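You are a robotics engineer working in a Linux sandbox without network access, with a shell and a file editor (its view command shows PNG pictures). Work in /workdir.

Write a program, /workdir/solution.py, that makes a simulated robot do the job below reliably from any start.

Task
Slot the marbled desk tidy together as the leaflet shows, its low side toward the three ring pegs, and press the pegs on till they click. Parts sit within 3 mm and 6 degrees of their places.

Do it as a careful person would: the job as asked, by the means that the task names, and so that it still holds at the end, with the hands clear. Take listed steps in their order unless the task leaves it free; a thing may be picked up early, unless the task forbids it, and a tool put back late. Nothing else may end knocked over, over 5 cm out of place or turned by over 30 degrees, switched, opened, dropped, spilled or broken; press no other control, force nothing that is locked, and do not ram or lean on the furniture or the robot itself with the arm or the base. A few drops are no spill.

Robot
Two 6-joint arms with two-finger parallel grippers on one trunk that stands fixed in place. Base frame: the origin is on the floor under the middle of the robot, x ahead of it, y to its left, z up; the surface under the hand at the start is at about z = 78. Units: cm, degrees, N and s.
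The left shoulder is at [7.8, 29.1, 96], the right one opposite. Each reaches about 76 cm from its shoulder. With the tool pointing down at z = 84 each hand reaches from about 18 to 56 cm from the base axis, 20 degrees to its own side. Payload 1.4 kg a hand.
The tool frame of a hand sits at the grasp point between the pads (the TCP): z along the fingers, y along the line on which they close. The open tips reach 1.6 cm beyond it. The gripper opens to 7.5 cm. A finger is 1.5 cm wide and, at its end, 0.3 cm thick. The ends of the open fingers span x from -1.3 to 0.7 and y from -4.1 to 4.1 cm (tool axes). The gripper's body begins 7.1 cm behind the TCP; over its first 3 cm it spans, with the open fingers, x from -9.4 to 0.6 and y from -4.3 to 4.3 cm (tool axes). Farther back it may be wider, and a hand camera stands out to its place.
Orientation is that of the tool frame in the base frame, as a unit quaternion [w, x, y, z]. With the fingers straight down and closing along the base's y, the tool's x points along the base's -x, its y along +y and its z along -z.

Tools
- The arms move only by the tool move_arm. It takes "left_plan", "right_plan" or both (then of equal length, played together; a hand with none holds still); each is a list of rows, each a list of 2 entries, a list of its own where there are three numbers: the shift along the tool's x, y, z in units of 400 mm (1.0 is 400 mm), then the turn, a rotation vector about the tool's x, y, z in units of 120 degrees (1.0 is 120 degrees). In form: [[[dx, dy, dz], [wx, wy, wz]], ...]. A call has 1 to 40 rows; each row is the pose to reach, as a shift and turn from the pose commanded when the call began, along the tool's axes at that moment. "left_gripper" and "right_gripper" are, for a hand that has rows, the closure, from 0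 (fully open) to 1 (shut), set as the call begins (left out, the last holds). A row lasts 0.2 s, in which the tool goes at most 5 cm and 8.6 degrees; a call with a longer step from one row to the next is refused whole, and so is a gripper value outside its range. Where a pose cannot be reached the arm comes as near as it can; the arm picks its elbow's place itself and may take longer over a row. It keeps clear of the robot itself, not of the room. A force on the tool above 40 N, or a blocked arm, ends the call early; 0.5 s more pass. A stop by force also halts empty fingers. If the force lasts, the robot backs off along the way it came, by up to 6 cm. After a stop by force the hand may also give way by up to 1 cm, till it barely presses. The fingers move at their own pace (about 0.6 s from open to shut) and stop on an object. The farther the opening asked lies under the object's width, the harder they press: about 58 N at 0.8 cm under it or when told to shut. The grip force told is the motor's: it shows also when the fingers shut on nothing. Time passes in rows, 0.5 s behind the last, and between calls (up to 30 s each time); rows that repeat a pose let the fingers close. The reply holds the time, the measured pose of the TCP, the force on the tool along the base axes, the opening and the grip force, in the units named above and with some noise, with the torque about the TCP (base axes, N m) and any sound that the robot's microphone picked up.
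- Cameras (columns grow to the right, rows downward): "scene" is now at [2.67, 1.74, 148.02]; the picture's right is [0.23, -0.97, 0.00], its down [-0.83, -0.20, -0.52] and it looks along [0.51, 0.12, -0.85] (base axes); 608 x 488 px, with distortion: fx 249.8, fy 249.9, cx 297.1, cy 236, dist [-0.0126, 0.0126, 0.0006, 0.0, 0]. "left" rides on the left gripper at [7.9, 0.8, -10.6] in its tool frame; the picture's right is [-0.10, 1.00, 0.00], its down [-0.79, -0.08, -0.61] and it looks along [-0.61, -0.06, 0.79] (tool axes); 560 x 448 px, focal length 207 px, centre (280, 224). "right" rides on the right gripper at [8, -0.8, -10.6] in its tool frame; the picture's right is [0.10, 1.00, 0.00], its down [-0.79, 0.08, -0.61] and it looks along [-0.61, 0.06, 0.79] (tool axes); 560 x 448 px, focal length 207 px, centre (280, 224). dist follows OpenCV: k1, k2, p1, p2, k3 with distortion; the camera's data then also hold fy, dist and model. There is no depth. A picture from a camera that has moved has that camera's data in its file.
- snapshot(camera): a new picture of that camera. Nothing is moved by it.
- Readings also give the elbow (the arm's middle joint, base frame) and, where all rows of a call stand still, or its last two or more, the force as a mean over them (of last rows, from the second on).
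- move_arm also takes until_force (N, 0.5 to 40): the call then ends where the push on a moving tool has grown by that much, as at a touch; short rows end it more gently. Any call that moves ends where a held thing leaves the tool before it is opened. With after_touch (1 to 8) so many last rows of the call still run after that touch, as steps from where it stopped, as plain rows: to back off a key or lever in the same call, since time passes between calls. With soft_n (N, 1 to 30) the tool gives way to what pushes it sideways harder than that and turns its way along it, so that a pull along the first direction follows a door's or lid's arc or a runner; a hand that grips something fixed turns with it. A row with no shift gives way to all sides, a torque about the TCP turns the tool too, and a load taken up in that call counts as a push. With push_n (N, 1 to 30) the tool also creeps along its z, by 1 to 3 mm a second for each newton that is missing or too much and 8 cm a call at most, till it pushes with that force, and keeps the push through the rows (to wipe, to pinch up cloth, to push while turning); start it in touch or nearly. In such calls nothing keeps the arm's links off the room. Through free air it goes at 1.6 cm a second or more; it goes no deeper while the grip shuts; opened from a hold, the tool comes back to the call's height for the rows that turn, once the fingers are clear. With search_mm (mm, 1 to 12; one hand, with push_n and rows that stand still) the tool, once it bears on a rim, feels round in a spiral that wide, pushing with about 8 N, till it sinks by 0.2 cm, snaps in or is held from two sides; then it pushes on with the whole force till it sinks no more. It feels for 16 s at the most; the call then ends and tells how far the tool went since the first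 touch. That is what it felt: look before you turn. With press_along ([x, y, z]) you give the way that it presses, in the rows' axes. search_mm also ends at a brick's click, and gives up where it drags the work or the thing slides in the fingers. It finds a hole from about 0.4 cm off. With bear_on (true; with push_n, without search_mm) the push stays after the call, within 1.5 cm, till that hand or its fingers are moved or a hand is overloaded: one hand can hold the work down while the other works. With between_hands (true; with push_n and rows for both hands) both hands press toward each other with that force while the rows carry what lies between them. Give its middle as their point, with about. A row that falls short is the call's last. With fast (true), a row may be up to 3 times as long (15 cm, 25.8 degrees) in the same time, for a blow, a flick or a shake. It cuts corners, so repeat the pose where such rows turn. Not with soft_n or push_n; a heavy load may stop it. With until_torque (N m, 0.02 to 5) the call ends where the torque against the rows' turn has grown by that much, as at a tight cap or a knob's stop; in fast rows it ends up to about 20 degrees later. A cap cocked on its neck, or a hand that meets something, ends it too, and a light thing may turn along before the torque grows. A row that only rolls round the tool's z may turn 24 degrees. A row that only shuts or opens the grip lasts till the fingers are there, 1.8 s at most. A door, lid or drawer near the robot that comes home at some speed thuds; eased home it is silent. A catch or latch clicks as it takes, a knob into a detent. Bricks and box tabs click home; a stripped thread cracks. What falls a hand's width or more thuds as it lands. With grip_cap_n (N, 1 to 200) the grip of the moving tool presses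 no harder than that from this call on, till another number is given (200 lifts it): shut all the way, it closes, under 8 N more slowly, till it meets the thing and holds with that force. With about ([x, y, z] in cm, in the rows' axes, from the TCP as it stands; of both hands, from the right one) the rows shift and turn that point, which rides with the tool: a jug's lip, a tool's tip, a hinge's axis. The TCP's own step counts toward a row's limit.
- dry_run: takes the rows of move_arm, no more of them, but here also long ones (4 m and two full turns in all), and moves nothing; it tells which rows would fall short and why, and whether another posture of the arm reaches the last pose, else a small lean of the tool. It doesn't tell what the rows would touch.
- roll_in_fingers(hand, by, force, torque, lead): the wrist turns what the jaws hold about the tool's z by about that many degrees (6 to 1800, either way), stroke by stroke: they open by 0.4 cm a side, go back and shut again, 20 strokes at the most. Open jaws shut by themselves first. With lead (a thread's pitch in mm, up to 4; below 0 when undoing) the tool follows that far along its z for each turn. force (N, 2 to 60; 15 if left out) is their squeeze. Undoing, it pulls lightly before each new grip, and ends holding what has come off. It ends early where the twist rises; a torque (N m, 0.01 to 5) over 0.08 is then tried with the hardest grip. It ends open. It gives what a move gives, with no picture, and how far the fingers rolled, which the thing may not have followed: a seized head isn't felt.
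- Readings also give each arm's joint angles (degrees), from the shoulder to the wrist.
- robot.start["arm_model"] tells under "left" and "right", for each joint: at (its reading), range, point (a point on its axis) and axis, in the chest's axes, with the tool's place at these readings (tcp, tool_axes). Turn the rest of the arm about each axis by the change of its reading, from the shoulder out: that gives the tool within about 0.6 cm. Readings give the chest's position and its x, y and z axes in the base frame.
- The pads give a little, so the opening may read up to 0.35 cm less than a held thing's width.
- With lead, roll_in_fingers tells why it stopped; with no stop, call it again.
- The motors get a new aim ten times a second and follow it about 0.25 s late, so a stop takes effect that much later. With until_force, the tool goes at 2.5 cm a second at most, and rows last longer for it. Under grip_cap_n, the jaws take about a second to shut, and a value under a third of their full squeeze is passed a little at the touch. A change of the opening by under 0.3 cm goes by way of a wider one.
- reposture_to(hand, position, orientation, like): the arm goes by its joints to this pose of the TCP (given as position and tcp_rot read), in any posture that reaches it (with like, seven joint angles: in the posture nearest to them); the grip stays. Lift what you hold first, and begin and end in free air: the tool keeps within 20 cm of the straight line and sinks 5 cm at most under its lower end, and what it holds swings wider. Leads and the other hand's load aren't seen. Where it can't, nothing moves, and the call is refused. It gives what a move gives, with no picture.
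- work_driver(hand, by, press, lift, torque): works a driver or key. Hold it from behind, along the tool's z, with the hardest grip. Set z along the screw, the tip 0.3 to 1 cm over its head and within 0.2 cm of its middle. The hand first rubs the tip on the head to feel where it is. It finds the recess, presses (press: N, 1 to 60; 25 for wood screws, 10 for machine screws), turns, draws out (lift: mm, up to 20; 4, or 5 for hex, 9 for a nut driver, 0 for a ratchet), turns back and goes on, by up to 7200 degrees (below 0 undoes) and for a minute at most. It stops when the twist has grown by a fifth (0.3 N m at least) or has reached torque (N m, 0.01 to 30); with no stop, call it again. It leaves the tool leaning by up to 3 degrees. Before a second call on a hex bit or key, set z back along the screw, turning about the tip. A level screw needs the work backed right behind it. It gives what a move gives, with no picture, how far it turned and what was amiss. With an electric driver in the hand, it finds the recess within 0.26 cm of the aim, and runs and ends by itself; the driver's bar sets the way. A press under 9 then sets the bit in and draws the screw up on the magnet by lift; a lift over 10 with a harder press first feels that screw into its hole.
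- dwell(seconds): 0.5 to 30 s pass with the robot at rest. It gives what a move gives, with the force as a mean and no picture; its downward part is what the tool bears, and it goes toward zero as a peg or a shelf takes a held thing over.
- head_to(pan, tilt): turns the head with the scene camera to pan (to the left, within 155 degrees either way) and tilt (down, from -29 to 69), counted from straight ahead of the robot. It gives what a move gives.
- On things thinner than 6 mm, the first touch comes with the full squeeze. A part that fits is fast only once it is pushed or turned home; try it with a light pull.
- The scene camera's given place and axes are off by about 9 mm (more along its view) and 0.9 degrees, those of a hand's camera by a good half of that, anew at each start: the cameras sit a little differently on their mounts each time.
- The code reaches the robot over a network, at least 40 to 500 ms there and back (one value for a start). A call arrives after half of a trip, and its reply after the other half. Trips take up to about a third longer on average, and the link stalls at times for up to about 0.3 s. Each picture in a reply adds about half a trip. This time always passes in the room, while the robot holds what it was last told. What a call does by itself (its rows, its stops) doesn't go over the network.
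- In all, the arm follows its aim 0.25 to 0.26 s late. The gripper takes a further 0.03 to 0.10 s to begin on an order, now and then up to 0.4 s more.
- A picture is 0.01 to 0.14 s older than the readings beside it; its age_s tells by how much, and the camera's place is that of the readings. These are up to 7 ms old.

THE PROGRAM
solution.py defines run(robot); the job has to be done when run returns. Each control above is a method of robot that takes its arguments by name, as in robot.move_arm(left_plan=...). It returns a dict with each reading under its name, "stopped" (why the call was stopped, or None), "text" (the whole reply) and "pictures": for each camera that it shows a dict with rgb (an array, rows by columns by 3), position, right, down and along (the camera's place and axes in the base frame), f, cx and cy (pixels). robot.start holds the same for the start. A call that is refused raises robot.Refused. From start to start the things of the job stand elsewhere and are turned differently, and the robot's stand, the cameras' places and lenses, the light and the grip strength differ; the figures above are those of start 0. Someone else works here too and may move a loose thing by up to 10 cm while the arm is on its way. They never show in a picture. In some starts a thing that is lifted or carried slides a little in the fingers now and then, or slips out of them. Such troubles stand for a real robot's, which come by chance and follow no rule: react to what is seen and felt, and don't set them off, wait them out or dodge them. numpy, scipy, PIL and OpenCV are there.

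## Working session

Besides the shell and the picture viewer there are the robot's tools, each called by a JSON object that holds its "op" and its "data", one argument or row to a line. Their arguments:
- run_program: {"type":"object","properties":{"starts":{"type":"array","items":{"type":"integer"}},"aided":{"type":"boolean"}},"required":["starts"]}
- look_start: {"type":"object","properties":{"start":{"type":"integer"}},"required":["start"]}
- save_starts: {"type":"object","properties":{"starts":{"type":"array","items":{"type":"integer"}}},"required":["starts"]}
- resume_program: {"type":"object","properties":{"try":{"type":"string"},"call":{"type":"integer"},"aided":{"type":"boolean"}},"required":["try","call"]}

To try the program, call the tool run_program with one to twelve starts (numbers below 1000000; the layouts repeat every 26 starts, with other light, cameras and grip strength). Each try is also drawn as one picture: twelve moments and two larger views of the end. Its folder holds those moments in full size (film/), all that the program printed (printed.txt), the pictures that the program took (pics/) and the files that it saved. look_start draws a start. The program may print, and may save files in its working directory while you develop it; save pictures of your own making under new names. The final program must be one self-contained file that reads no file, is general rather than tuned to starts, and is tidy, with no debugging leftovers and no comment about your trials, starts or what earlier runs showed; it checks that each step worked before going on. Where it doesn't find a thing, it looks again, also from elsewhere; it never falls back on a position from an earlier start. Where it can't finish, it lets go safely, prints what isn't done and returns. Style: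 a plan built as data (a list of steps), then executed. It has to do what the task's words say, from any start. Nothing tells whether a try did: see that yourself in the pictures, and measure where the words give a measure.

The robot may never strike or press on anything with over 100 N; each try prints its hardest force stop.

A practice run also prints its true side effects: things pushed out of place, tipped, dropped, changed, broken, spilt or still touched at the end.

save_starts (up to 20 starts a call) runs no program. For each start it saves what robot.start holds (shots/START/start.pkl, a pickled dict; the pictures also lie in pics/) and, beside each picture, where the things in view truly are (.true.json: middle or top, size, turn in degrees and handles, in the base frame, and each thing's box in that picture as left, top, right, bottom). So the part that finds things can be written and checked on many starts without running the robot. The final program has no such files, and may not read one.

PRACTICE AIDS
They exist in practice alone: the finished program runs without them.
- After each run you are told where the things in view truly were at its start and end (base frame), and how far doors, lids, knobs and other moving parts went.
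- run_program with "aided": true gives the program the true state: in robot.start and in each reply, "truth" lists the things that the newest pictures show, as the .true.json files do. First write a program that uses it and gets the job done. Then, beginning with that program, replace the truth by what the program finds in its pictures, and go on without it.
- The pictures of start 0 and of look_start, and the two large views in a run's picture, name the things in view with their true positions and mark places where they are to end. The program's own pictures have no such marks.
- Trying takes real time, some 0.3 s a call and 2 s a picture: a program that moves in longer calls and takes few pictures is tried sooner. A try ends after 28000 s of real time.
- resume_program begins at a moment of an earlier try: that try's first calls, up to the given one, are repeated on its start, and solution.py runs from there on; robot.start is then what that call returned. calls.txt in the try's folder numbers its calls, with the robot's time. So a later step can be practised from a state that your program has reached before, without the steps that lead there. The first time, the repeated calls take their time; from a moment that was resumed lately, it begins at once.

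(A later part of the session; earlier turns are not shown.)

```bash
cd /workdir; cat dev/p7_*.py
```

```text
# ---------------------------------------------------------------- the base and the panels

CLEAR = (92.0, 90.7, 89.3)                    # heights of a carried panel's lower edge, over all panels; the safest first
PANEL_OPENING, LEAN_OPENING = 2.2, 3.6
LAND = 4.2 - SLOT                             # between two grooves
TILTS, USABLE_TILTS = (25, 30, 35, 40, 45), (-5, 54)
EASY, TIGHT = (2.5 * ROOM, 1.5 * ROOM), (ROOM, ROOM / 2)
GRASPED = spread(0.15, 0.05, 0.1, 0.4, 0.5, 0.4)
SET_DOWN = spread(0.15, 0.03, 0.2, 4, 1.5, 0.2)
SHELVED = spread(0.6, 0.03, 0.1, 2, 0.7, 0.3)
LET_DOWN = spread(0.25, 0.03, 1.0, 2, 2.5, 0.2)
FALLEN = spread(1.5, 0.03, 0.2, 2, 2, 0.3)


def holds_of(panel, flipped):
    """Ways to hold a panel by its upper edge, the handiest first; flipped, the fingers point to its -x."""
    way, heading = (-1, 180) if flipped else (1, 0)
    if panel.colour == "teal":
        x = 2.05 if flipped else -2.35
        return [hand((x, 0, HEIGHT["teal"] + x * CROSS_SLOPE - 1.2), heading, tilt) for tilt in TILTS]
    return [hand((way * x, 0, HEIGHT[panel.colour] - 0.9), heading, tilt) for x in (0.2, -2.0) for tilt in TILTS]


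def half_of(panel):
    return CROSS_HALF if panel.colour == "teal" else LONG_HALF


def slide_of(panel):
    """How far a held panel may have moved between the pads, in its own axes."""
    about = adjoint(shift(*inv(panel.place)[:3, 3]))
    return about @ spread(0.7, 0.01, 0.7, 0.05, 6, 0.05) @ about.T


def on_corner(panel, pitch):
    """A panel's pose, counted from its level one, when it is tipped by so much over a lower corner."""
    corner = shift(np.sign(pitch) * half_of(panel))
    return corner @ spin(y=pitch) @ inv(corner)


class Panels(Bench):
    def long_panel(self, colour):
        return next(panel for panel in self.world.panels if panel.colour == colour)

    def flipped(self, panel):
        """Whether a panel's +x points toward the robot."""
        return panel.frame[:2, 0] @ (panel.frame[:2, 3] - self.left.points[0, :2]) < 0

    def mark_base(self):
        """Leaves those grooves and studs out of the base's shape that parts cover."""
        taken = [peg.place[0, 3] for peg in self.world.pegs if peg.on is self.base]
        self.base.shape = base_shape([colour for colour in GROOVE_Y if self.long_panel(colour).on is not self.base],
                                     [x for x in STUD_X if all(abs(x - other) > 1 for other in taken)])

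    def sits(self, panel, seat):
        """Whether a panel stands all the way down in that seat; if so, the seat tells its pose best."""
        if panel.on is not self.base:
            return False
        x, y, z, lean, pitch, yaw = six_of(inv(seat) @ panel.place)
        highest_end = z + abs(pitch) * RAD * half_of(panel)
        if max(abs(x), abs(y), abs(yaw) / 4) > 0.35 or not -0.6 < highest_end < 0.38:
            return False
        play = LEAN * (panel in self.world.loose_on(self.base))
        self.world.put(panel, self.base, seat @ spin(x=np.clip(lean, -play, play)), SEATED)
        return True

    def leaning(self, by):
        """The loose panels that lean by more than that."""
        return [panel for panel in self.world.loose_on(self.base) if panel.place[2, 2] < np.cos(by * RAD)]

    def survey_panel(self, panel, doubt):
        """Brings both cameras to a panel that stands on the rack or the base, and measures it."""
        if self.watcher is not self.right or panel.on is self.rack:
            arm, point = self.left, panel.frame[:2, 3]
            inward = unit(arm.points[0, :2] - point)
            views = (hand((*(point + by * inward), 98), arm.bearing(point), 25) for by in range(0, 40, 4))
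            self.travel(arm, first((view for view in views if arm.room(view) > ROOM), "the left camera cannot get a view"))
            self.watch(self.right, panel.frame)
        self.inspect(panel, doubt)

    def find_panel(self, panel, seat):
        """A panel that has slipped out may have fallen into its seat, or into the rack's slot below it."""
        places = [(self.base, seat)] + [(self.rack, flat(0, y, 0, yaw)) for y, yaw in grid(RACK_Y, (0, 180))]
        stand, place = min(places, key=lambda way: np.linalg.norm(six_of(inv(way[0].frame @ way[1]) @ panel.lost_at)))
        self.world.put(panel, stand, place, SLOTTED)
        with suppress(Trouble):
            self.survey_panel(panel, FALLEN)
            if max(self.world.measure(self.world.picture(side), panel).share for side in self.world.arms) > 0.65:
                self.mark_base()
                return self.park(self.right)
        panel.on = panel.place = None
        raise Trouble(f"the {panel.name} is lost")

    def done(self, panel, seat):
        """Whether an earlier attempt has left a panel in its seat; one that leans there is set upright."""
        self.survey()
        self.put_away(self.right)
        if not panel.known:
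            self.find_panel(panel, seat)
        if panel.on is self.base:
            self.survey_panel(panel, SET_DOWN)
            for _ in range(3):
                if self.sits(panel, seat) and panel in self.leaning(2.7):
                    self.straighten(panel, seat)
        return self.sits(panel, seat)

    def straighten(self, panel, seat):
        """Brings a leaning panel upright between fingers that do not quite close."""
        arm = self.left
        self.put_away(arm)
        hold = self.hold_for(arm, panel, [self.base.frame @ seat])
        if hold is None:
            raise Trouble(f"the {panel.name} is out of reach")
        self.reach_round(arm, self.base, seat @ hold, LEAN_OPENING)
        self.watch(self.right, panel.frame)
        self.let_go(arm, panel, self.base, seat)

    def base_way(self, turned):
        """The base's poses as it is slid to its working place and turned there by so many degrees."""
        start = self.base.frame
        there = pose((*self.home(), start[2, 3]), start[:3, :3])
        return [start] + [there @ spin(z=part * turned) for part in (0, 0.25, 0.5, 0.75, 1)]

    def turn_due(self, facing):
        """How far the base has to turn for its high side to point that many degrees left of the arm's own direction."""
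        return wrap(self.left.bearing(self.home()) + facing - 90 - yaw_of(self.base.frame))

    def astray(self, facing, distance, angle):
        return abs(self.turn_due(facing)) > angle or np.linalg.norm(self.base.frame[:2, 3] - self.home()) > distance

    def turn_base(self, facing):
        """Slides the base to its working place and turns it there."""
        arm, world, yellow = self.left, self.world, self.long_panel("yellow")
        if yellow.on is self.base:
            holds = [yellow.place @ hand((0, 0, HEIGHT["yellow"] - depth), heading, tilt) @ shift(x=0.2)
                     for depth, tilt, heading in grid([0.6, 0.1], [10, 20, 30], [0, 180])]
            holds = [hold for hold in holds if world.clearance(self.base.frame @ hold, PANEL_OPENING, yellow) > 0.2]
        else:
            lands = [-0.9] if world.parts_on(self.base) else [-0.9, 3.3]
            holds = [hand((0, y, -0.5), heading, tilt) @ shift(z=-TIP) for tilt, y, heading in grid([0, 15, 30], lands, [0, 180])]
        for _ in range(5):
            if not self.astray(facing, 3, 8):
                return
            due = self.turn_due(facing)
            turned, hold = first(((turned, hold) for turned in (due, due - 360 * np.sign(due), due / 2, 0) for hold in holds
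                                  if abs(turned) < 200 and arm.room(lifted(self.base.frame @ hold, 3), *straight(
                                      [frame @ hold for frame in self.base_way(turned)], 8)) > ROOM), "the base is out of reach")
            note("turn", due, turned)
            self.park(self.right)
            if yellow.on is self.base:
                self.close_on(arm, yellow, inv(yellow.place) @ hold)
            else:
                self.grip_base(hold)
            world.loosen(self.base)
            self.look(arm, self.base)
            held = inv(self.base.frame) @ arm.tool
            try:
                arm.trace([frame @ held for frame in straight(self.base_way(turned), 1.2)])
            finally:
                now = arm.tool @ inv(held)
                world.put(self.base, None, flat(*now[:2, 3], TABLE + BASE_HEIGHT, yaw_of(now)), GUESSED)
            note("turned", arm.opening, arm.squeeze, arm.force)
            arm.grip(PANEL_OPENING if yellow.on is self.base else LAND + 0.3)
            arm.line(lifted(arm.tool, 3))
            self.look(arm, self.base)
        raise Trouble("the base does not follow the hand")

    def grip_base(self, hold):
        """Sets the fingertips into two grooves and closes them on the land between."""
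        arm, aim = self.left, 0.0
        over = lambda height: lifted(self.base.frame @ hold @ shift(y=aim), height)
        self.travel(arm, over(3), opening=LAND + 0.3)
        for height in (3, 1.2):
            self.look(arm, self.base)
            arm.line(over(height))
        self.look(arm, self.base)
        for _ in range(6):
            arm.settle(over(0.75), (0.3, 0.08, 0.2), 2)
            arm.line(over(0), pace=0.2)
            self.touched(arm, self.base)
            self.look(arm, self.base)
            miss = six_of(inv(self.base.frame @ hold) @ arm.tool)
            note("GROOVES", aim, miss, arm.force, arm.opening)
            if miss[2] > -0.25:
                return self.close(arm, LAND, LAND - 0.6)
            aim = np.clip(aim - 0.6 * miss[1], -0.2, 0.2)
            arm.line(over(1.2), pace=0.5)
            self.touched(arm, self.base)
            self.look(arm, self.base)
        raise Trouble("the fingertips do not go into the grooves")

    def reach_round(self, arm, stand, place, opening):
        """Brings the open fingers down on both sides of a panel, to that place on the rack or the base."""
        self.travel(arm, stand.frame @ place, opening=opening)
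        for back, pace in ((3.5, 2.0), (0, 1.0)):
            self.look(arm, stand)
            arm.line(stand.frame @ place @ shift(z=-back), pace=pace)
        self.look(arm, stand)
        arm.settle(stand.frame @ place, (0.15, 0.06, 0.15))

    def close_on(self, arm, panel, hold):
        self.reach_round(arm, panel.on, panel.place @ hold, PANEL_OPENING)
        self.close(arm, THICK)

    def way_out(self, arm, frame, hold, room=1.0):
        """The tool's poses from a panel's place to above all panels, or None."""
        tool = frame @ hold
        back, rises = -unit(tool[:3, 2] * (1, 1, 0)), np.maximum(np.array(CLEAR) - frame[2, 3], 0)
        low = [tool, lifted(tool, min(rises[-1], 2.8))]
        if arm.room(*low) <= room:
            return None
        highs = [pose(back * by + (0, 0, rise)) @ tool for rise in rises for by in (0, 3, 6, 9, 12)]
        return next((low + [high] for least in (max(room, 1.5 * ROOM), room) for high in highs if arm.room(high) > least), None)

    def lift(self, arm, panel, hold):
        """The tool's poses that bring a panel, within its own plane, from where it is to above all others."""
        way = self.way_out(arm, panel.frame, hold, -1)
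        if not way:
            raise Trouble(f"the {panel.name} cannot be lifted clear")
        return way[1:]

    def withdraw(self, arm):
        panel = self.held(arm)
        if panel not in self.world.panels:
            super().withdraw(arm)
        elif panel.frame[2, 3] < CLEAR[-1] - 0.5:
            arm.line(*self.lift(arm, panel, inv(panel.place)), pace=0.7)

    def hold_for(self, arm, panel, frames, rooms=EASY + TIGHT):
        """A hold with which the arm reaches a panel at all of these poses and above them, or None."""
        return next((hold for room in rooms for hold in holds_of(panel, self.flipped(panel))
                     if all(self.way_out(arm, frame, hold, room) for frame in frames)), None)

    def pick(self, arm, panel, hold):
        self.park(self.other(arm))
        self.close_on(arm, panel, hold)
        self.world.loosen(panel.on)
        self.look(arm, panel.on)
        held = inv(panel.frame) @ arm.tool
        hold = hand(held[:3, 3] * (1, 0, 1), 180 * self.flipped(panel), np.arcsin(-held[2, 0]) / RAD)
        free, high = self.lift(arm, panel, hold)
        self.world.put(panel, arm, inv(hold), GRASPED)
        self.mark_base()
        arm.line(free, pace=1.0)
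        arm.line(high)

    def gauge(self, arm, panel, stand):
        """Measures a held panel against the rack or the base: face on from the other hand, edge on from its own.

        Tells whether its face was seen.
        """
        world = self.world
        near, side = self.look(arm, stand), self.look(self.other(arm), stand)
        if arm.opening < 0.2:
            raise Trouble(f"the {panel.name} has slipped out")
        seen = world.see(side, panel, 0.55, 20, slide_of(panel))
        world.see(near, panel, 0.3, 20)
        return seen

    def has_slid(self, arm, panel, stand):
        """Like gauge, for a panel that is partly hidden: takes a new measure only if that fits clearly better."""
        self.look(arm, stand)
        side = self.look(self.other(arm), stand)
        share = self.world.measure(side, panel).share
        note("firm", "%.2f" % share)
        return share < 0.8 and self.world.see(side, panel, max(share + 0.15, 0.6), 12, slide_of(panel))

    def touched(self, arm, stand):
        """Allows for what a touch may have done."""
        self.world.loosen(stand)
        self.world.bend(arm)

    def let_go(self, arm, panel, stand, place, doubt=SET_DOWN):
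        """Opens the hand on a panel that has been put in its place, and looks how it stands there."""
        self.world.put(panel, stand, place, SLOTTED)
        self.mark_base()
        self.touched(arm, stand)
        for opening in (THICK + 0.35, PANEL_OPENING):
            arm.grip(opening)
        arm.line(lifted(arm.tool, 2.5), pace=1.0)
        self.rise(arm)
        self.inspect(panel, doubt)
        note("INSPECT", panel.name, six_of(inv(place) @ panel.place))

    def inspect(self, panel, doubt):
        """Measures how a panel stands, from both hands."""
        pictures = [self.look(arm, panel.on) for arm in (self.left, self.right)]
        self.world.loosen(panel, doubt)
        measured = [self.world.see(picture, panel, 0.55, 20) for picture in pictures]
        if not any(measured) and max(self.world.measure(picture, panel).share for picture in pictures) < 0.35:
            raise Trouble(f"the {panel.name} does not stand where it was put")

    def free_slots(self, panel):
        taken = [part.place[1, 3] for part in self.world.parts_on(self.rack)]
        return [flat(0, y, 0, 180 * self.flipped(panel)) for y in RACK_Y if all(abs(y - other) > 2 for other in taken)]

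    def put_away(self, arm):
        if self.held(arm):
            self.shelve(arm, self.held(arm))

    def holds_well(self, panel, seat):
        """Whether the left hand holds a panel so that it can bring it to its seat."""
        return (panel.on is self.left and USABLE_TILTS[0] < tilt_on(panel) < USABLE_TILTS[1]
                and self.way_out(self.left, self.base.frame @ seat, inv(panel.place)))

    def fetch(self, panel, seat, facing):
        """Gets a panel into the left hand and above its seat, with the right hand's camera watching."""
        arm = self.left
        if self.astray(facing, 4.5, 20) or not self.holds_well(panel, seat):
            self.put_away(arm)
        if panel.on is self.rack:
            self.turn_base(facing)
            if self.hold_for(arm, panel, [panel.frame, self.base.frame @ seat], EASY) is None:
                self.ferry(panel)
        if panel.on is not arm:
            hold = self.hold_for(arm, panel, [panel.frame, self.base.frame @ seat])
            if hold is None:
                raise Trouble(f"the {panel.name} is out of reach")
            self.pick(arm, panel, hold)
        self.carry(arm, panel, self.base, seat)
        if not self.holds_well(panel, seat):
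            raise Trouble(f"the {panel.name} has turned between the fingers")

    def carry(self, arm, panel, stand, place):
        way = self.way_out(arm, stand.frame @ place, inv(panel.place))
        if not way:
            raise Trouble(f"the {panel.name} cannot be brought to its place")
        self.withdraw(arm)
        arm.line(way[2])
        self.watch(self.other(arm), panel.frame)
        seen = self.gauge(arm, panel, stand)
        self.watch(self.other(arm), stand.frame @ place)
        if not seen:
            arm.line(lifted(arm.tool, CLEAR[-1] - panel.frame[2, 3]), pace=0.7)
            if not self.gauge(arm, panel, stand):
                raise Trouble(f"the {panel.name} is not seen between the fingers")

    def ferry(self, panel):
        """The right hand moves a panel to a slot of the rack that is nearer to the left one, if there is any."""
        for frame in [self.rack.frame @ slot for slot in self.free_slots(panel) if slot[1, 3] > panel.place[1, 3] + 2]:
            hold = self.hold_for(self.right, panel, [panel.frame, frame])
            if hold is not None and self.hold_for(self.left, panel, [frame]) is not None:
                self.pick(self.right, panel, hold)
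                return self.shelve(self.right, panel)

    def shelve(self, arm, panel):
        """Stands the panel that a hand holds in the leftmost free slot of the rack that it reaches.

        One that has turned far between the pads lands on a corner, and is turned back in a light grip.
        """
        away = -1 if self.flipped(panel) else 1
        pitches = [by for by in (0, 10, -10, 20, -20, 30, -30) if USABLE_TILTS[0] < tilt_on(panel) - away * by < USABLE_TILTS[1]]
        reaches = lambda place, room: all(self.way_out(arm, self.rack.frame @ place @ spin(y=by), inv(panel.place), room)
                                          for by in (0, 4 * away))
        slot, pitch = first(((slot, pitch) for pitch in pitches for room in (ROOM, 1) for slot in self.free_slots(panel)
                             if reaches(slot @ on_corner(panel, pitch), room)), "no slot is within reach")
        place = slot @ on_corner(panel, pitch)
        tool = lambda z, dip=0: self.rack.frame @ shift(z=z) @ place @ spin(y=dip * away) @ inv(panel.place)
        miss = lambda: six_of(inv(self.rack.frame @ place) @ panel.frame)
        self.park(self.other(arm))
        self.carry(arm, panel, self.rack, place)
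        for _ in range(4):
            arm.line(tool(2.9, 4))
            self.has_slid(arm, panel, self.rack)
            arm.settle(tool(2.55, 4), (0.3, 0.04, 0.2))
            note("HOVER", pitch, miss())
            arm.line(tool(1.8, 4), tool(1.3), pace=0.2)
            self.touched(arm, self.rack)
            self.look(arm, self.rack)
            note("RAILS", miss(), arm.force)
            if miss()[2] < 1.6:
                arm.line(tool(-0.1), pace=0.4)
                note("down", miss(), arm.force)
                if pitch:
                    level = self.rack.frame @ slot @ inv(panel.place)
                    arm.line(pose(level[:3, 3], arm.tool[:3, :3]), pace=0.3, opening=THICK - 0.1)
                    note("pivot", arm.force, arm.opening, arm.squeeze)
                return self.let_go(arm, panel, self.rack, slot, SHELVED)
        raise Trouble(f"the {panel.name} does not go between the rails")

    def fit_long(self, colour, facing):
        """Sets a long panel's far corner into its groove, slides it to the groove's end and lowers the rest."""
        arm, panel, seat = self.left, self.long_panel(colour), groove_seat(colour)
        miss = lambda: six_of(shift(-LONG_HALF) @ inv(self.base.frame @ seat) @ panel.frame @ shift(LONG_HALF))
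        corner = lambda x, z, pitch: (self.base.frame @ seat @ shift(LONG_HALF + x, 0, z) @ spin(y=pitch)
                                      @ shift(-LONG_HALF) @ inv(panel.place))
        if self.done(panel, seat):
            return
        self.fetch(panel, seat, facing)
        for _ in range(5):
            arm.line(corner(-0.5, 1.3, 4))
            self.gauge(arm, panel, self.base)
            for _ in range(4):
                arm.line(corner(-0.5, 0.8, 4))
                if abs(miss()[1]) < 0.04 or arm.force[2] > 12:
                    break
            note("HOVER", miss())
            arm.line(corner(-0.5, 0, 4), pace=0.2)
            self.touched(arm, self.base)
            self.look(arm, self.base)
            note("CORNER", miss(), arm.force)
            if miss()[2] < 0.3:
                arm.line(corner(0.2, 0, 4), corner(0.3, -0.05, 2), corner(0.35, -0.2, 0), pace=0.15)
                self.touched(arm, self.base)
                self.look(arm, self.base)
                note("DOWN", miss(), arm.force)
                if (np.abs(miss()) < (0.5, 0.2, 0.4, 2, 2, 0.8)).all():
                    self.let_go(arm, panel, self.base, seat)
                    break
            arm.line(lifted(arm.tool, 1.5), pace=0.5)
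            self.touched(arm, self.base)
        if not self.sits(panel, seat):
            raise Trouble(f"the {panel.name} does not sit in its groove")

    def fit_cross(self, slot, x, facing):
        """Slides the cross panel from that slot of the rack down the three long ones."""
        arm, panel = self.left, self.world.panels[slot]
        seat = flat(x, GROOVE_Y["yellow"], LONG_SLOT_FLOOR - CROSS_SLOT_DEPTH - GROOVE_DEPTH, 90)
        tool = lambda z: self.base.frame @ seat @ shift(z=z) @ inv(panel.place)
        miss = lambda: six_of(inv(self.base.frame @ seat) @ panel.frame)
        if self.done(panel, seat):
            return
        loose = self.world.loose_on(self.base) and [self.long_panel(colour) for colour in GROOVE_Y]
        for other in loose:
            self.fit_long(other.colour, facing)
        self.fetch(panel, seat, facing)
        arm.settle(tool(8.7), tries=2)
        self.gauge(arm, panel, self.base)
        if self.leaning(3.8):
            raise Trouble("a long panel has tipped over")
        arm.settle(tool(8.4), (0.15, 0.06, 0.15))
        for height in (7.2, 5.7, 4.2, 3.0):
            for _ in range(3):
                arm.line(tool(height), pace=0.4)
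                self.touched(arm, self.base)
                slid = self.has_slid(arm, panel, self.base)
                note("down", height, miss(), arm.force, "SLID" if slid else "")
                if not slid and (height > 3 or abs(miss()[0]) < 0.2):
                    break
            if miss()[2] > height + 0.5 or abs(miss()[4]) > 3:
                raise Trouble(f"the {panel.name} sticks on its way down")
        lowest = next((z for z in np.arange(0, 2.1, 0.2) if self.world.clearance(tool(z), THICK) > 0.05), 2.1) - 0.15
        note("lowest", lowest, tilt_on(panel))
        for height in (1.6, lowest) if lowest < 1.1 else (lowest,):      # one that jams now is let go: pulling would lift the others
            with suppress(Trouble):
                arm.line(tool(height), pace=0.4)
            self.touched(arm, self.base)
            self.look(arm, self.base)
            note("down", height, miss(), arm.force)
            if miss()[2] > height + 0.5 or abs(miss()[0]) > 0.35:
                break
        for other in loose:
            self.world.put(other, self.base, groove_seat(other.colour), SEATED)
        self.let_go(arm, panel, self.base, seat, SET_DOWN if miss()[2] < 0.5 else LET_DOWN)
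        if not self.sits(panel, seat):
            raise Trouble(f"the {panel.name} does not sit in its slots")
```

```bash
cd /workdir; cat dev/p8_*.py dev/p9_*.py; cat dev/hooks.py dev/load.py
```

```text
# ---------------------------------------------------------------- the pegs

PEG_OPENING = 3.0
LYING = shift(-PEG_HEIGHT / 2, 0, PEG_RADIUS) @ spin(y=90)
PEG_POSES = [np.eye(4)] + [spin(z=yaw) @ LYING for yaw in range(0, 360, 30)]
PATCH = spread(0.3, 0.3, 0.05, 0.3, 0.3, 10)
HEADINGS = (0, -25, 25, -50, 50, -75, 75, -100, 100)      # from the arm's own direction
ASIDES = np.array([30, 15, 45, 0, -15, -30])  # of a view of a peg
STUD_TILTS = (30, 35, 27, 40)                 # a steeper hand gets between the cross panels
LOW_TILTS = (-33, 43)                         # beyond these, the gripper or its camera meets the table


def peg_hold(tilt):
    """The tool in a peg's frame, with the middle of the fingertips on the peg."""
    return hand((0, 0, 1.2), 0, tilt) @ shift(z=-0.95)


def standing(frame):
    return frame[2, 2] > 0.7


def axis_of(frame):
    return np.arctan2(frame[1, 2], frame[0, 2]) / RAD


def foot_fits(picture, frame):
    """Whether a lying peg is that way round: the end that faces the camera has a dark hole only if it is the foot."""
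    seen = inv(picture.camera) @ frame
    foot_near = inv(seen)[2, 3] < PEG_HEIGHT / 2
    disc = grid(span(0.6, 0.1), span(0.6, 0.1), [0 if foot_near else PEG_HEIGHT])
    light = read_at(picture.rgb.max(2), picture.project(apply(seen, disc))[None])[0]
    radius = np.linalg.norm(disc[:, :2], axis=1)
    ratio = np.percentile(light[radius < 0.35], 15) / np.percentile(light[(radius > 0.4) & (radius < 0.65)], 70)
    note("hole", foot_near, ratio)
    return (ratio < 0.7) == foot_near


class Job(Panels):
    def __init__(self, robot):
        super().__init__(robot)
        self.failed_grasps, self.sighted, self.given_up = [], [], []

    def level_at(self, point):
        """The height of what a peg at that point rests on."""
        beyond = np.abs(apply(inv(self.rack.frame), (*point[:2], TABLE))[:2]) - BOARD_HALF
        return TABLE + BOARD_HEIGHT * (beyond.max() < 0.7 * PEG_RADIUS)

    def patches(self, picture, colour):
        """Places where the picture shows a patch of that colour and of a peg's size, the likeliest first."""
        found, beyond = [], wrap(picture.hsv[..., 0] - COLOURS[colour][0])
        for limit in (5, 9, 14, 45):      # brightly lit wood may pass for orange, but is yellower
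            like = picture.likeness(colour) * picture.free * (beyond < limit)
            _, labels, stats, pixels = cv2.connectedComponentsWithStats((like > 0.5).astype(np.uint8))
            for label in np.flatnonzero(stats[:, cv2.CC_STAT_AREA] > 3)[1:]:
                point = picture.on_level(pixels[label], TABLE + 1.5)[0]
                point = picture.on_level(pixels[label], self.level_at(point) + PEG_HEIGHT / 2)[0]
                area = stats[label, cv2.CC_STAT_AREA] * (apply(inv(picture.camera), point)[2] / picture.f[0]) ** 2
                x, y, _ = apply(inv(self.rack.frame), point)
                if 0.4 < area < 9 and -25 < x < 18.5 and -35 < y < 48:
                    strange = abs(np.log(area / 4)) + max(0, abs(x) - 15.5) / 2 + max(0, abs(y) - 21) / 10
                    found.append((strange + max(0, beyond[labels == label].mean() - 5) / 8 - like[labels == label].mean(), point))
        fitted, points = [peg.frame[:3, 3] for peg in self.world.pegs if peg.on is self.base], []
        for _, point in sorted(found, key=lambda entry: entry[0]):
            if all(np.linalg.norm((point - other)[:2]) > 2 for other in fitted + points):
                points.append(point)
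        note("patches", colour, [p[:2] for p in points[:5]])
        return points

    def view_of(self, arm, point, headings):
        """A pose, looking along one of the headings, from which a hand's camera has a clear view of that point, or None."""
        tidy = [(shape, self.base.frame @ place) for shape, place in self.world.body(self.base)]
        around = point + grid([-1, 1], [-1, 1], [0])
        for heading, tilt in grid(headings, (15, 25, 35, 45)):
            low = hand(point, heading, tilt) @ shift(z=-8)
            if arm.room(low) > ROOM and (high := self.above(arm, low)) is not None:
                view = low if self.world.clearance(low, PEG_OPENING + 1) > 1.5 else high
                if not hidden(around, (view @ arm.mount)[:3, 3], tidy).any():
                    return view
        return None

    def view(self, arm, point, headings):
        """A picture of that point from the first of the headings that gives a view."""
        view = self.view_of(arm, point, headings)
        if view is not None:
            self.travel(self.use(arm), view, opening=PEG_OPENING + 1)
            if view[2, 3] < TRAVEL - 0.5:
                arm.line(view)
        picture = self.world.picture(arm.side)
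        self.world.see(picture, self.rack)
        return picture

    def examine(self, arm, peg, point):
        """Tells whether the patch near that point is the peg. It takes two views to tell how a peg rests."""
        world, shares, bearing = self.world, np.zeros(len(PEG_POSES)), arm.bearing(point)
        for side in (-1, 1):
            picture = self.view(arm, point, bearing + side * ASIDES)
            near = [other for other in self.patches(picture, peg.colour) if np.linalg.norm(other - point) < 12]
            if not near:
                return False
            patch = min(near, key=lambda other: np.linalg.norm(other - point))
            places = [flat(*patch[:2], self.level_at(patch), 0) @ way for way in PEG_POSES]
            fitting = np.array([found.share for found in world.trials(picture, peg, places, PATCH)])
            shares += fitting / 2
            if fitting.max() > 0.6:
                point = patch
            note("examine", shares)
        shares[0] += 0.03
        if shares.max() < 0.6 or not world.choose(picture, peg, [places[shares.argmax()]], PATCH, 0.45, 8):
            return False
        if not standing(peg.frame):
            axis = wrap(2 * (axis_of(peg.frame) - bearing)) / 2
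            picture = self.view(arm, point, bearing + axis * np.array([1, 0.7, 0.4]))
            world.see(picture, peg, 0.5, 8, own_axes(peg.frame, PATCH))
            if not foot_fits(picture, peg.frame):
                world.put(peg, None, peg.frame @ shift(z=PEG_HEIGHT) @ spin(x=180), own_axes(peg.frame, PATCH))
        return True

    def use(self, arm):
        self.park(self.other(arm))
        return arm

    def gauge_peg(self, arm, peg, stand):
        """Measures the rack or the base, and how the peg sits in the fingers."""
        picture = self.look(arm, stand)
        if arm.opening < 1.3:
            raise Trouble(f"the {peg.name} has slipped out")
        if not self.world.see(picture, peg, 0.45, 6, spread(0.03, 0.01, 0.03, 0.1, 0.5, 0)):
            self.world.see(picture, peg, 0.4, 6, spread(0.3, 0.01, 0.3, 0.1, 6, 0))

    def awkwardness(self, point):
        """How often a peg near that point has seemed out of reach."""
        return sum(np.linalg.norm(point - other) < 3 for other in self.given_up)

    def find_peg(self, peg):
        """Looks for patches of its colour from above, and then at each of them from close by."""
        for camera, aside in (("scene", (0, 0)), ("right", (0, 18)), ("left", (0, -18)), ("left", (0, 0)), ("scene", (-7, 0))):
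            for arm in (self.left, self.right):
                self.park(arm, aside if camera in ("scene", arm.side) else (0, 0))
            picture = self.world.picture(camera)
            if not self.world.see(picture, self.rack) and camera == "scene":
                self.find_rack()
            patches = {colour: self.patches(picture, colour) for colour in ("orange", "purple")}
            loose = [other.colour for other in self.world.pegs if other.on is not self.base]
            self.sighted = [point for colour, points in patches.items() for point in points[:loose.count(colour)]]
            for point in sorted(patches[peg.colour][:4], key=self.awkwardness):
                arms = [arm for arm in (self.left, self.right) if self.view_of(arm, point, arm.bearing(point) + ASIDES) is not None]
                arms.sort(key=lambda arm: np.linalg.norm(point - arm.points[0]) - 8 * (arm is self.left))
                if arms and self.examine(arms[self.awkwardness(point) % len(arms)], peg, point):
                    return
        raise Trouble(f"the {peg.name} is not to be seen")

    def free(self, arm, tool, peg):
        """Whether the open hand can come down to that pose and go up again."""
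        return (all(self.world.clearance(lifted(tool, by), PEG_OPENING, peg) > 0.2 for by in (0, 1, 2.5))
                and arm.room(tool, lifted(tool, 4)) > ROOM and self.above(arm, tool) is not None
                and not any(np.abs(six_of(inv(failed) @ tool)).max() < 12 for failed in self.failed_grasps)
                and not arm.meets_body(shift(-1.5, 0, -0.7) @ tool))

    def grasps(self, arm, peg, frame, tilts):
        """Ways to take a peg that has this pose: its frame turned about its axis, the tilt of the hold, and the tool."""
        if standing(frame):
            bearing = arm.bearing(frame[:3, 3])
            ways = [(flat(*frame[:3, 3], bearing + heading), tilt, 0) for heading in HEADINGS for tilt in tilts]
        else:
            level = flat(*frame[:3, 3], axis_of(frame)) @ spin(y=90)
            ways = [(level @ spin(z=180 * (tilt < 0)), tilt, 0.15) for tilt in tilts]
        for turned, tilt, higher in ways:
            tool = lifted(turned @ peg_hold(tilt), higher)
            if self.free(arm, tool, peg):
                yield turned, tilt, tool

    def spots(self, peg):
        """Free places on the near side of the rack's board."""
        others = self.sighted + [other.frame[:3, 3] for other in self.world.pegs if other.known and other is not peg]
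        points = [apply(self.rack.frame, (-7.2, y, 0)) for y in (12, 15.5, 6, 0, -6)]
        return [point for point in points if all(np.linalg.norm((point - other)[:2]) > 4.5 for other in others)]

    def stands(self, arm, peg, tilt):
        """Poses, upright or leaning a little, in which that hold can set a peg down for the left hand."""
        lean = tilt - np.clip(tilt, *LOW_TILTS)
        for point in self.spots(peg):
            if abs(lean) < 22 and any(self.grasps(self.left, peg, pose(point), STUD_TILTS[:1])):
                for heading in HEADINGS:
                    frame = lifted(flat(*point, arm.bearing(point) + heading), abs(lean) * RAD * PEG_RADIUS) @ spin(y=lean)
                    if self.free(arm, frame @ peg_hold(tilt), peg):
                        yield frame

    def lays(self, arm, peg, tilt):
        """Poses in which that hold can lay a peg down, so that a hand can then stand it up."""
        for point in self.spots(peg):
            for yaw in range(0, 360, 30):
                frame = flat(*point, yaw) @ LYING @ spin(z=180 * (tilt < 0))
                if self.free(arm, lifted(frame @ peg_hold(tilt), 0.15), peg) and any(self.ways_to_stand(peg, frame)):
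                    yield frame

    def ways_to_stand(self, peg, frame):
        for arm in (self.left, self.right):
            for turned, tilt, tool in self.grasps(arm, peg, frame, (20, 35, 5) if standing(frame) else (-47, 57, -54, 63)):
                for target in self.stands(arm, peg, tilt):
                    yield arm, turned, tool, target

    def ways_to_lay(self, peg, frame):
        for arm in (self.right, self.left):
            for turned, tilt, tool in self.grasps(arm, peg, frame, (90, -90, -70, 110, -55, 125)):
                for target in self.lays(arm, peg, tilt):
                    yield arm, turned, tool, target

    def take_peg(self, arm, peg, turned, tool):
        world = self.world
        origin = peg.frame[:3, 3]
        follow = lambda frame: pose(peg.frame[:3, 3] - origin) @ frame
        self.failed_grasps.append(tool)
        self.travel(self.use(arm), tool, opening=PEG_OPENING)
        for height in (4, 2.2, 0, None):
            picture = world.picture(arm.side)
            world.see(picture, self.rack)
            if not world.see(picture, peg, 0.4, 7) and height is not None:
                peg.place = None
                raise Trouble(f"the {peg.name} is not where it was")
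            if height is not None:
                arm.line(lifted(follow(tool), height), pace=1.0 + height / 4)
        arm.settle(follow(tool), tries=3)
        self.close(arm, 2 * PEG_RADIUS)
        self.failed_grasps = []
        self.sighted = [point for point in self.sighted if np.linalg.norm(point - origin) > 3]
        held = inv(arm.tool) @ follow(turned)
        held[1, 3] = 0
        world.put(peg, arm, held, spread(0.05, 0.03, 0.05, 0.3, 0.5, 0.01))
        arm.line(lifted(arm.tool, 3), pace=1.0)

    def set_peg(self, arm, peg, target):
        """Sets the held peg down on the rack's board."""
        world = self.world
        place = inv(self.rack.frame) @ target
        tool = lambda height: lifted(self.rack.frame @ place, height) @ inv(peg.place)
        self.travel(arm, tool(0))
        for height in (2.5, 0):
            self.gauge_peg(arm, peg, self.rack)
            arm.line(tool(height), pace=0.3 + height / 2)
        arm.grip(PEG_OPENING)
        near, peg.on, peg.place = peg.frame[:3, 3], None, None
        arm.line(lifted(arm.tool, 3), pace=1.0)
        self.examine(arm, peg, near)

    def put_away(self, arm):
        peg = self.held(arm)
        if peg in self.world.pegs:
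            tilt = tilt_on(peg)
            self.set_peg(arm, peg, first(chain(self.stands(arm, peg, tilt), self.lays(arm, peg, tilt)), "there is no room for a peg"))
        else:
            super().put_away(arm)

    def fetch_peg(self, peg, seat):
        """Gets a peg upright into the left hand, by way of the rack's board if it lies or is too far off."""
        for _ in range(5):
            if peg.on is self.left and 24 < tilt_on(peg) < 46 and self.left.room(self.base.frame @ seat @ inv(peg.place)) > 1:
                return
            for arm in (self.left, self.right):
                self.put_away(arm)
            if not peg.known:
                self.find_peg(peg)
            self.park(self.right)
            tilts = [tilt for tilt in STUD_TILTS if self.left.room(self.base.frame @ seat @ peg_hold(tilt)) > ROOM]
            for turned, _, tool in self.grasps(self.left, peg, peg.frame, tilts if standing(peg.frame) else ()):
                return self.take_peg(self.left, peg, turned, tool)
            self.park(self.left)
            ways = chain(self.ways_to_stand(peg, peg.frame), () if standing(peg.frame) else self.ways_to_lay(peg, peg.frame))
            way = next(ways, None)
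            if way is None:
                self.given_up.append(peg.frame[:3, 3])
                self.failed_grasps, peg.place = [], None
                raise Trouble(f"the {peg.name} is out of reach")
            arm, turned, tool, target = way
            note("relay", arm.side, standing(peg.frame), six_of(tool), six_of(target))
            self.take_peg(arm, peg, turned, tool)
            self.set_peg(arm, peg, target)
        raise Trouble(f"the {peg.name} does not stay standing")

    def press_home(self, peg, seat, clicked):
        """Presses a peg that has found its stud. A click between two calls is not heard; then its height tells."""
        arm = self.left
        for push in (10, 18, 26):
            with suppress(Trouble):      # the click itself may count as a blow
                arm.send([arm.joints] * 8, push_n=push, press_along=(-arm.tool[2, :3]).tolist())
            note("pressed", push, arm.force)
            if clicked():
                return True
        self.touched(arm, self.base)
        self.gauge_peg(arm, peg, self.base)
        miss = (inv(self.base.frame @ seat) @ peg.frame)[:3, 3]
        note("silent", miss)
        return np.linalg.norm(miss[:2]) < 0.6 and miss[2] < 0.25

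    def fit_peg(self, number, facing):
        """Sets a peg on its stud and presses it till it clicks."""
        arm, world, peg = self.left, self.world, self.world.pegs[number]
        if peg.on is self.base:
            return
        seat = flat(STUD_X[number], STUD_Y, 0.1, 90)
        self.survey()
        if self.astray(facing, 4.5, 20):
            self.put_away(arm)
        if not self.held(arm):
            self.turn_base(facing)
        self.fetch_peg(peg, seat)
        tool = lambda x, z: self.base.frame @ seat @ shift(x, 0, z) @ inv(peg.place)
        miss = lambda: six_of(inv(self.base.frame @ seat) @ peg.frame)
        clicked = lambda: arm.heard.rfind("snap") > arm.heard.rfind("pop")
        self.rise(arm)
        arm.swing(tool(-3, 10))
        for x, z in ((-1.5, 4), (0, 1.2)):
            self.gauge_peg(arm, peg, self.base)
            arm.line(tool(x, z))
        self.gauge_peg(arm, peg, self.base)
        if not 22 < tilt_on(peg) < 54:
            raise Trouble(f"the {peg.name} has turned between the fingers")
        arm.heard = ""
        for x in (0.1, -0.05, 0.25, 0.1):
            arm.settle(tool(x, 0.9), (0.06, 0.05, 0.06), 4)
            note("hover", miss())
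            arm.line(tool(x, -0.15), pace=0.15)
            world.loosen(self.base)
            self.gauge_peg(arm, peg, self.base)
            note("touch", miss(), arm.force)
            if clicked() or (np.abs(miss()[:3]) < (0.5, 0.3, 0.42)).all() and self.press_home(peg, seat, clicked):
                world.put(peg, self.base, seat, SLOTTED)
                self.mark_base()
                world.loosen(self.base)
                arm.grip(2 * PEG_RADIUS + 0.6)
                arm.line(arm.tool @ shift(z=-4), pace=1.0)
                self.look(arm, self.base)
                return
            arm.line(tool(x, 1.2), pace=0.5)
            world.loosen(self.base)
            self.gauge_peg(arm, peg, self.base)
        self.put_away(arm)
        raise Trouble(f"the {peg.name} does not click")

    def finish(self):
        for arm in (self.left, self.right):
            self.put_away(arm)
        for arm in (self.left, self.right):
            self.park(arm)

    def give_up(self):
        """Lowers whatever a hand still holds till it touches, and lets go of it there."""
        for arm in (self.left, self.right):
            part = self.held(arm)
            if part:
                part.on = None
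                with suppress(Trouble):
                    arm.line(lifted(arm.tool, TABLE - (arm.tool @ part.place)[2, 3]), pace=0.5, until_force=6)
                part.place = None
                arm.grip(PEG_OPENING)
                self.withdraw(arm)


# ---------------------------------------------------------------- the plan

# Which way the base's high side points, from the left arm's own direction: at first so that the hand
# holds the long panels and the reversed cross panel comfortably, then with the studs toward the robot.
SIDEWAYS, STUDS_NEAR = -135, -25

PLAN = [
    ("find the rack and the base", Job.survey),
    ("stand the blue panel in the back groove", Job.fit_long, "blue", SIDEWAYS),
    ("stand the yellow panel in the middle groove", Job.fit_long, "yellow", SIDEWAYS),
    ("stand the pink panel in the front groove", Job.fit_long, "pink", SIDEWAYS),
    ("slot in the first inner cross panel", Job.fit_cross, 4, 2.2, SIDEWAYS),
    ("slot in the second inner cross panel", Job.fit_cross, 0, -2.2, STUDS_NEAR),
    ("slot in the first outer cross panel", Job.fit_cross, 2, 6.6, STUDS_NEAR),
    ("slot in the second outer cross panel", Job.fit_cross, 6, -6.6, STUDS_NEAR),
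    ("press on the first orange peg", Job.fit_peg, 0, STUDS_NEAR),
    ("press on the purple peg", Job.fit_peg, 1, STUDS_NEAR),
    ("press on the second orange peg", Job.fit_peg, 2, STUDS_NEAR),
    ("take the hands away", Job.finish),
]
TRIES = 6


def attempt(job, action, *details):
    """Tells whether the action went through."""
    try:
        action(job, *details)
        return True
    except Exception as trouble:      # whatever went wrong, the hands must still be made safe
        print(f"  {trouble}")
        note("TROUBLE", trouble, "" if isinstance(trouble, (Trouble, job.robot.Refused)) else traceback.format_exc())
        return False


def carry_out(job, action, *details):
    for _ in range(TRIES):
        if attempt(job, action, *details):
            return True
        attempt(job, Job.recover) or attempt(job, Job.recover)
    return False


def run(robot):
    job = Job(robot)
    for number, (name, action, *details) in enumerate(PLAN):
        if not carry_out(job, action, *details):
            if not carry_out(job, Job.finish):
                carry_out(job, Job.give_up)
            print("Not done: " + "; ".join(step[0] for step in PLAN[number:-1]))
            return
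    print("The desk tidy is built.")


# ---- development hooks
import pickle, time, os
np.set_printoptions(precision=2, suppress=True, linewidth=200)
DBG = {"n": 0, "calls": 0, "t0": time.time(), "log": open("log.txt", "w"), "clock": 0}
def note(*a):
    print("%3d %4.0f" % (DBG["calls"], DBG["clock"]), *a, file=DBG["log"], flush=True)
def overlay(picture, found, tag):
    if not hasattr(picture, "im"):
        picture.im = cv2.resize(np.clip(picture.rgb, 0, 255).astype(np.uint8), None, fx=2, fy=2, interpolation=cv2.INTER_CUBIC)
        picture.n = DBG["calls"]
    px = picture.project(apply(found.frame, found.outline.points))
    for p, h in zip(px, found.hits):
        cv2.circle(picture.im, tuple(np.rint(((p + .5) * 2 - .5) * 16).astype(int)), 14, (0, 255, 0) if h else (255, 0, 0), -1, cv2.LINE_AA, 4)
    cv2.imwrite("ov%03d.jpg" % picture.n, picture.im[:, :, ::-1], [1, 88])
class Counted:
    def __init__(s, robot): s.r = robot; s.start = robot.start; s.Refused = robot.Refused
    def __getattr__(s, name):
        def call(**k):
            reply = getattr(s.r, name)(**k); DBG["calls"] += 1; DBG["clock"] = reply.get("clock", DBG["clock"]); DBG["last"] = reply
            if name == "dry_run": note("dry", reply["text"][:90])
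            elif name != "snapshot":
                known = ("clock", "stops so far", "left_", "right_", "left joints", "right joints", "chest", "head pan")
                extra = [l[:300] for l in reply["text"].split("\n") if not l.startswith(known)]
                if extra or reply["stopped"]: note("   REPLY", reply["stopped"], extra)
            elif DBG.get("job"):
                b = io.BytesIO(); _P(b).dump((DBG["job"], k["camera"], reply["pictures"][k["camera"]]))
                open("snap%03d.pkz" % DBG["calls"], "wb").write(zlib.compress(b.getvalue(), 1))
            return reply
        return call
import base64, io, traceback, zlib
class _P(pickle.Pickler):
    def persistent_id(s, o):
        if isinstance(o, Counted): return "robot"
        if isinstance(o, type) and o.__name__ in globals() and globals()[o.__name__] is o and o.__name__ in ("Job", "World", "Arm", "Thing", "Shape"): return o.__name__
class _U(pickle.Unpickler):
    def persistent_load(s, n): return DBG["robot"] if n == "robot" else globals()[n]
RESUME, UPTO = None, 99
def run(robot):
    DBG["robot"] = robot = Counted(robot)
    try:
        first = 0
        if RESUME:
            first, DBG["calls"], job = _U(io.BytesIO(base64.b64decode(RESUME))).load()
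            n = len(ERROR_SIZES); job.left.errors, job.right.errors = job.world.errors[:n], job.world.errors[n:2 * n]
        else:
            job = Job(robot)
        DBG["job"] = job
        for i, (name, action, *details) in list(enumerate(PLAN))[first:UPTO]:
            with open("state%02d_%d.pkl" % (i, DBG["calls"]), "wb") as f: _P(f).dump((i, DBG["calls"], job))
            note("=====", i, action.__name__, details)
            if not carry_out(job, action, *details):
                print("NOT DONE", name); note("NOT DONE")
                DBG["robot"].snapshot(camera="scene")
                if not carry_out(job, Job.finish): carry_out(job, Job.give_up)
                return
        print("done", DBG["calls"])
        with open("state%02d_%d.pkl" % (i + 1, DBG["calls"]), "wb") as f: _P(f).dump((i + 1, DBG["calls"], job))
    except Exception:
        note(traceback.format_exc()); print(traceback.format_exc()[-600:])
    finally:
        note("real time", time.time() - DBG["t0"], "cpu", time.process_time())
import glob, json, pickle, zlib, io, time, sys
for f in sorted(glob.glob('dev/p[1-9]_*.py'))+['dev/dbg.py']: exec(compile(open(f).read(),f,'exec'))
np.set_printoptions(precision=2, suppress=True, linewidth=200)
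def note(*a): print('   ',*a)
class Fake:
    class Refused(Exception): pass
    def __init__(s,st): s.start=st
    def dry_run(s,**k): return {'text':''}
def truth(s):
    th={}
    for c in ['scene','left','right']:
        for t in json.load(open(f'shots/{s}/pics/000_{c}.true.json'))['things']: th[(t['name'],tuple(t['centre']))]=t
    return list(th.values())
OV=[]
def overlay(picture, found, tag=''):
    if not hasattr(picture, "im"):
        picture.im = cv2.resize(np.clip(picture.rgb, 0, 255).astype(np.uint8), None, fx=2, fy=2, interpolation=cv2.INTER_CUBIC)
    px = picture.project(apply(found.frame, found.outline.points))
    for p, h in zip(px, found.hits):
        cv2.circle(picture.im, tuple(np.rint(((p + .5) * 2 - .5) * 16).astype(int)), 14, (0, 255, 0) if h else (255, 0, 0), -1, cv2.LINE_AA, 4)
class _U(pickle.Unpickler):
    def persistent_load(s, n): return Fake(None) if n == "robot" else globals()[n]
def fix(job):
    n = len(ERROR_SIZES); job.left.errors, job.right.errors = job.world.errors[:n], job.world.errors[n:2 * n]
    if not hasattr(job.world,'whites'): job.world.whites={c:[] for c in job.world.index}
    for k in ('sighted','given_up'): job.__dict__.setdefault(k,[])
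    return job
def snap(run, n):
    job,cam,data=_U(io.BytesIO(zlib.decompress(open(glob.glob(f'runs/{run}*/snap{n:03d}.pkz')[0],'rb').read()))).load()
    fix(job); return job, job.world.picture(cam,data)
def save(pics,crop=None,cols=2,scale=1):
    from PIL import Image
    ims=[Image.fromarray(getattr(p,'im',None) if hasattr(p,'im') else cv2.resize(np.clip(p.rgb,0,255).astype(np.uint8),None,fx=2,fy=2)) for p in pics]
    if crop: ims=[i.crop(crop) for i in ims]
    ims=[i.resize((int(i.width*scale),int(i.height*scale))) for i in ims]
    w=max(i.width for i in ims);h=max(i.height for i in ims)
    M=Image.new('RGB',(w*min(cols,len(ims)),h*((len(ims)+cols-1)//cols)))
    for k,i in enumerate(ims): M.paste(i,((k%cols)*w,(k//cols)*h))
    M.save('pics/a.png')
```

```bash
cd /workdir; ls runs/038_start168 | grep -v '^ov\|^snap' | head -30; cut -c1-230 runs/038_start168/log.txt | tail -50
```

```text
calls.txt
film
film.png
log.txt
pics
printed.txt
solution.py
state00_0.pkl
state01_3.pkl
state02_49.pkl
176  296 INSPECT yellow panel [ 0.03 -0.03  0.   -0.14 -0.13  0.02]
176  296 TROUBLE the yellow panel is out of reach 
179  306 see right rack 0.82 439 [-0.01  0.01 -0.02  0.02 -0.03  0.  ]
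181  308 see right rack 0.76 469 [ 0.06 -0.09 -0.01  0.08 -0.08 -0.14]
183  311 see right rack 0.59 340 [-0.01  0.02 -0.02  0.05  0.03  0.02]
185  315 gripped 0.42 53.9 [-2.9 -0.9  0.1]
186  315 see right rack 0.60 322 [-0.07  0.1   0.03  0.11 -0.01  0.24]
191  325 see right rack 0.90 345 [ 0.01 -0.05  0.   -0.13  0.01 -0.14]
192  325 see left rack 0.71 234 [ 0.02 -0.06 -0.01  0.02  0.01 -0.17]
192  325 see left yellow panel 0.73 82 [-0.   -0.03  0.01 -0.01  0.06  0.07]
192  325 see right yellow panel 0.73 97 [ 0.01 -0.01  0.03 -0.06  0.06  0.22]
194  329 see right rack 0.72 355 [ 0.01 -0.02 -0.02  0.03 -0.   -0.1 ]
195  329 see left rack 0.69 190 [ 0.01 -0.01  0.01 -0.01 -0.01 -0.02]
195  329 firm 0.59
195  329 see left yellow panel 0.60 56 [ 0.04 -0.04 -0.04  0.01  0.05  0.03]
196  332 HOVER 0 [ 0.03  0.01  2.59 -0.05  4.18 -0.32]
198  335 see right rack 0.70 323 [-0.04  0.13  0.05  0.04 -0.24  0.15]
198  335 RAILS [-0.1  -0.05  0.99  0.19  0.48  0.06] [ 5.7  1.3 -0.7]
199  338 down [ 0.1  -0.05  0.03 -0.13 -0.12  0.09] [2.  0.6 2.6]
204  344 see left rack 0.62 235 [ 0.06 -0.08  0.01 -0.03  0.03 -0.1 ]
205  344 see right rack 0.83 463 [-0.08  0.02 -0.02 -0.07  0.07  0.07]
205  344 see left yellow panel 0.53 47 [ 0.1  -0.08 -0.02 -0.14  0.   -0.01]
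205  344 see right yellow panel 0.77 85 [ 0.04 -0.01  0.02 -0.06 -0.2   0.06]
205  344 INSPECT yellow panel [ 0.04 -0.    0.02 -0.06 -0.2   0.06]
205  344 TROUBLE the yellow panel is out of reach 
208  354 see right rack 0.83 472 [ 0.02 -0.07  0.    0.02 -0.02 -0.1 ]
210  356 see right rack 0.77 505 [ 0.05 -0.07 -0.04  0.05 -0.07 -0.13]
212  359 see right rack 0.60 354 [ 0.03  0.01  0.04  0.06 -0.02 -0.01]
213  362 gripped 0.42 53.9 [-0.6  0.6  0.8]
214  362 see right rack 0.59 316 [-0.04  0.01  0.    0.11  0.05  0.21]
219  372 see right rack 0.90 342 [-0.05 -0.04 -0.03 -0.16  0.07 -0.2 ]
220  372 see left rack 0.71 234 [ 0.   -0.03  0.01 -0.   -0.   -0.19]
220  372 see left yellow panel 0.81 94 [-0.06 -0.01  0.03  0.03  0.05  0.07]
220  372 see right yellow panel 0.71 96 [ 0.04 -0.01  0.01  0.    0.08  0.11]
222  377 see right rack 0.72 363 [ 0.06 -0.02  0.    0.04 -0.08 -0.13]
223  377 see left rack 0.67 181 [ 0.01  0.01  0.01 -0.01 -0.02 -0.02]
223  377 firm 0.57
223  377 see left yellow panel 0.60 55 [ 0.07 -0.07 -0.07  0.    0.31  0.  ]
224  380 HOVER 0 [-0.02  0.02  2.38 -0.12  4.    0.17]
226  383 see right rack 0.70 326 [-0.08  0.18  0.05 -0.01 -0.14  0.18]
226  383 RAILS [ 0.03 -0.04  1.26  0.8   0.55 -0.1 ] [ 2.6  1.9 -1.2]
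227  386 down [ 0.18 -0.02  0.09  0.11 -0.54  0.01] [ 1.2 -0.6  0.9]
232  392 see left rack 0.58 222 [ 0.08 -0.09  0.02 -0.05 -0.02 -0.11]
233  392 see right rack 0.83 464 [-0.06  0.05  0.01 -0.08  0.02  0.07]
233  392 see left yellow panel 0.51 45 [ 0.24 -0.12 -0.06  0.05 -0.   -0.01]
233  392 see right yellow panel 0.81 89 [ 0.09 -0.    0.02 -0.1  -0.14  0.09]
233  392 INSPECT yellow panel [ 0.09 -0.    0.02 -0.1  -0.14  0.09]
233  392 TROUBLE the yellow panel is out of reach 
233  392 NOT DONE
236  404 real time 921.5536501407623 cpu 56.395682837
```

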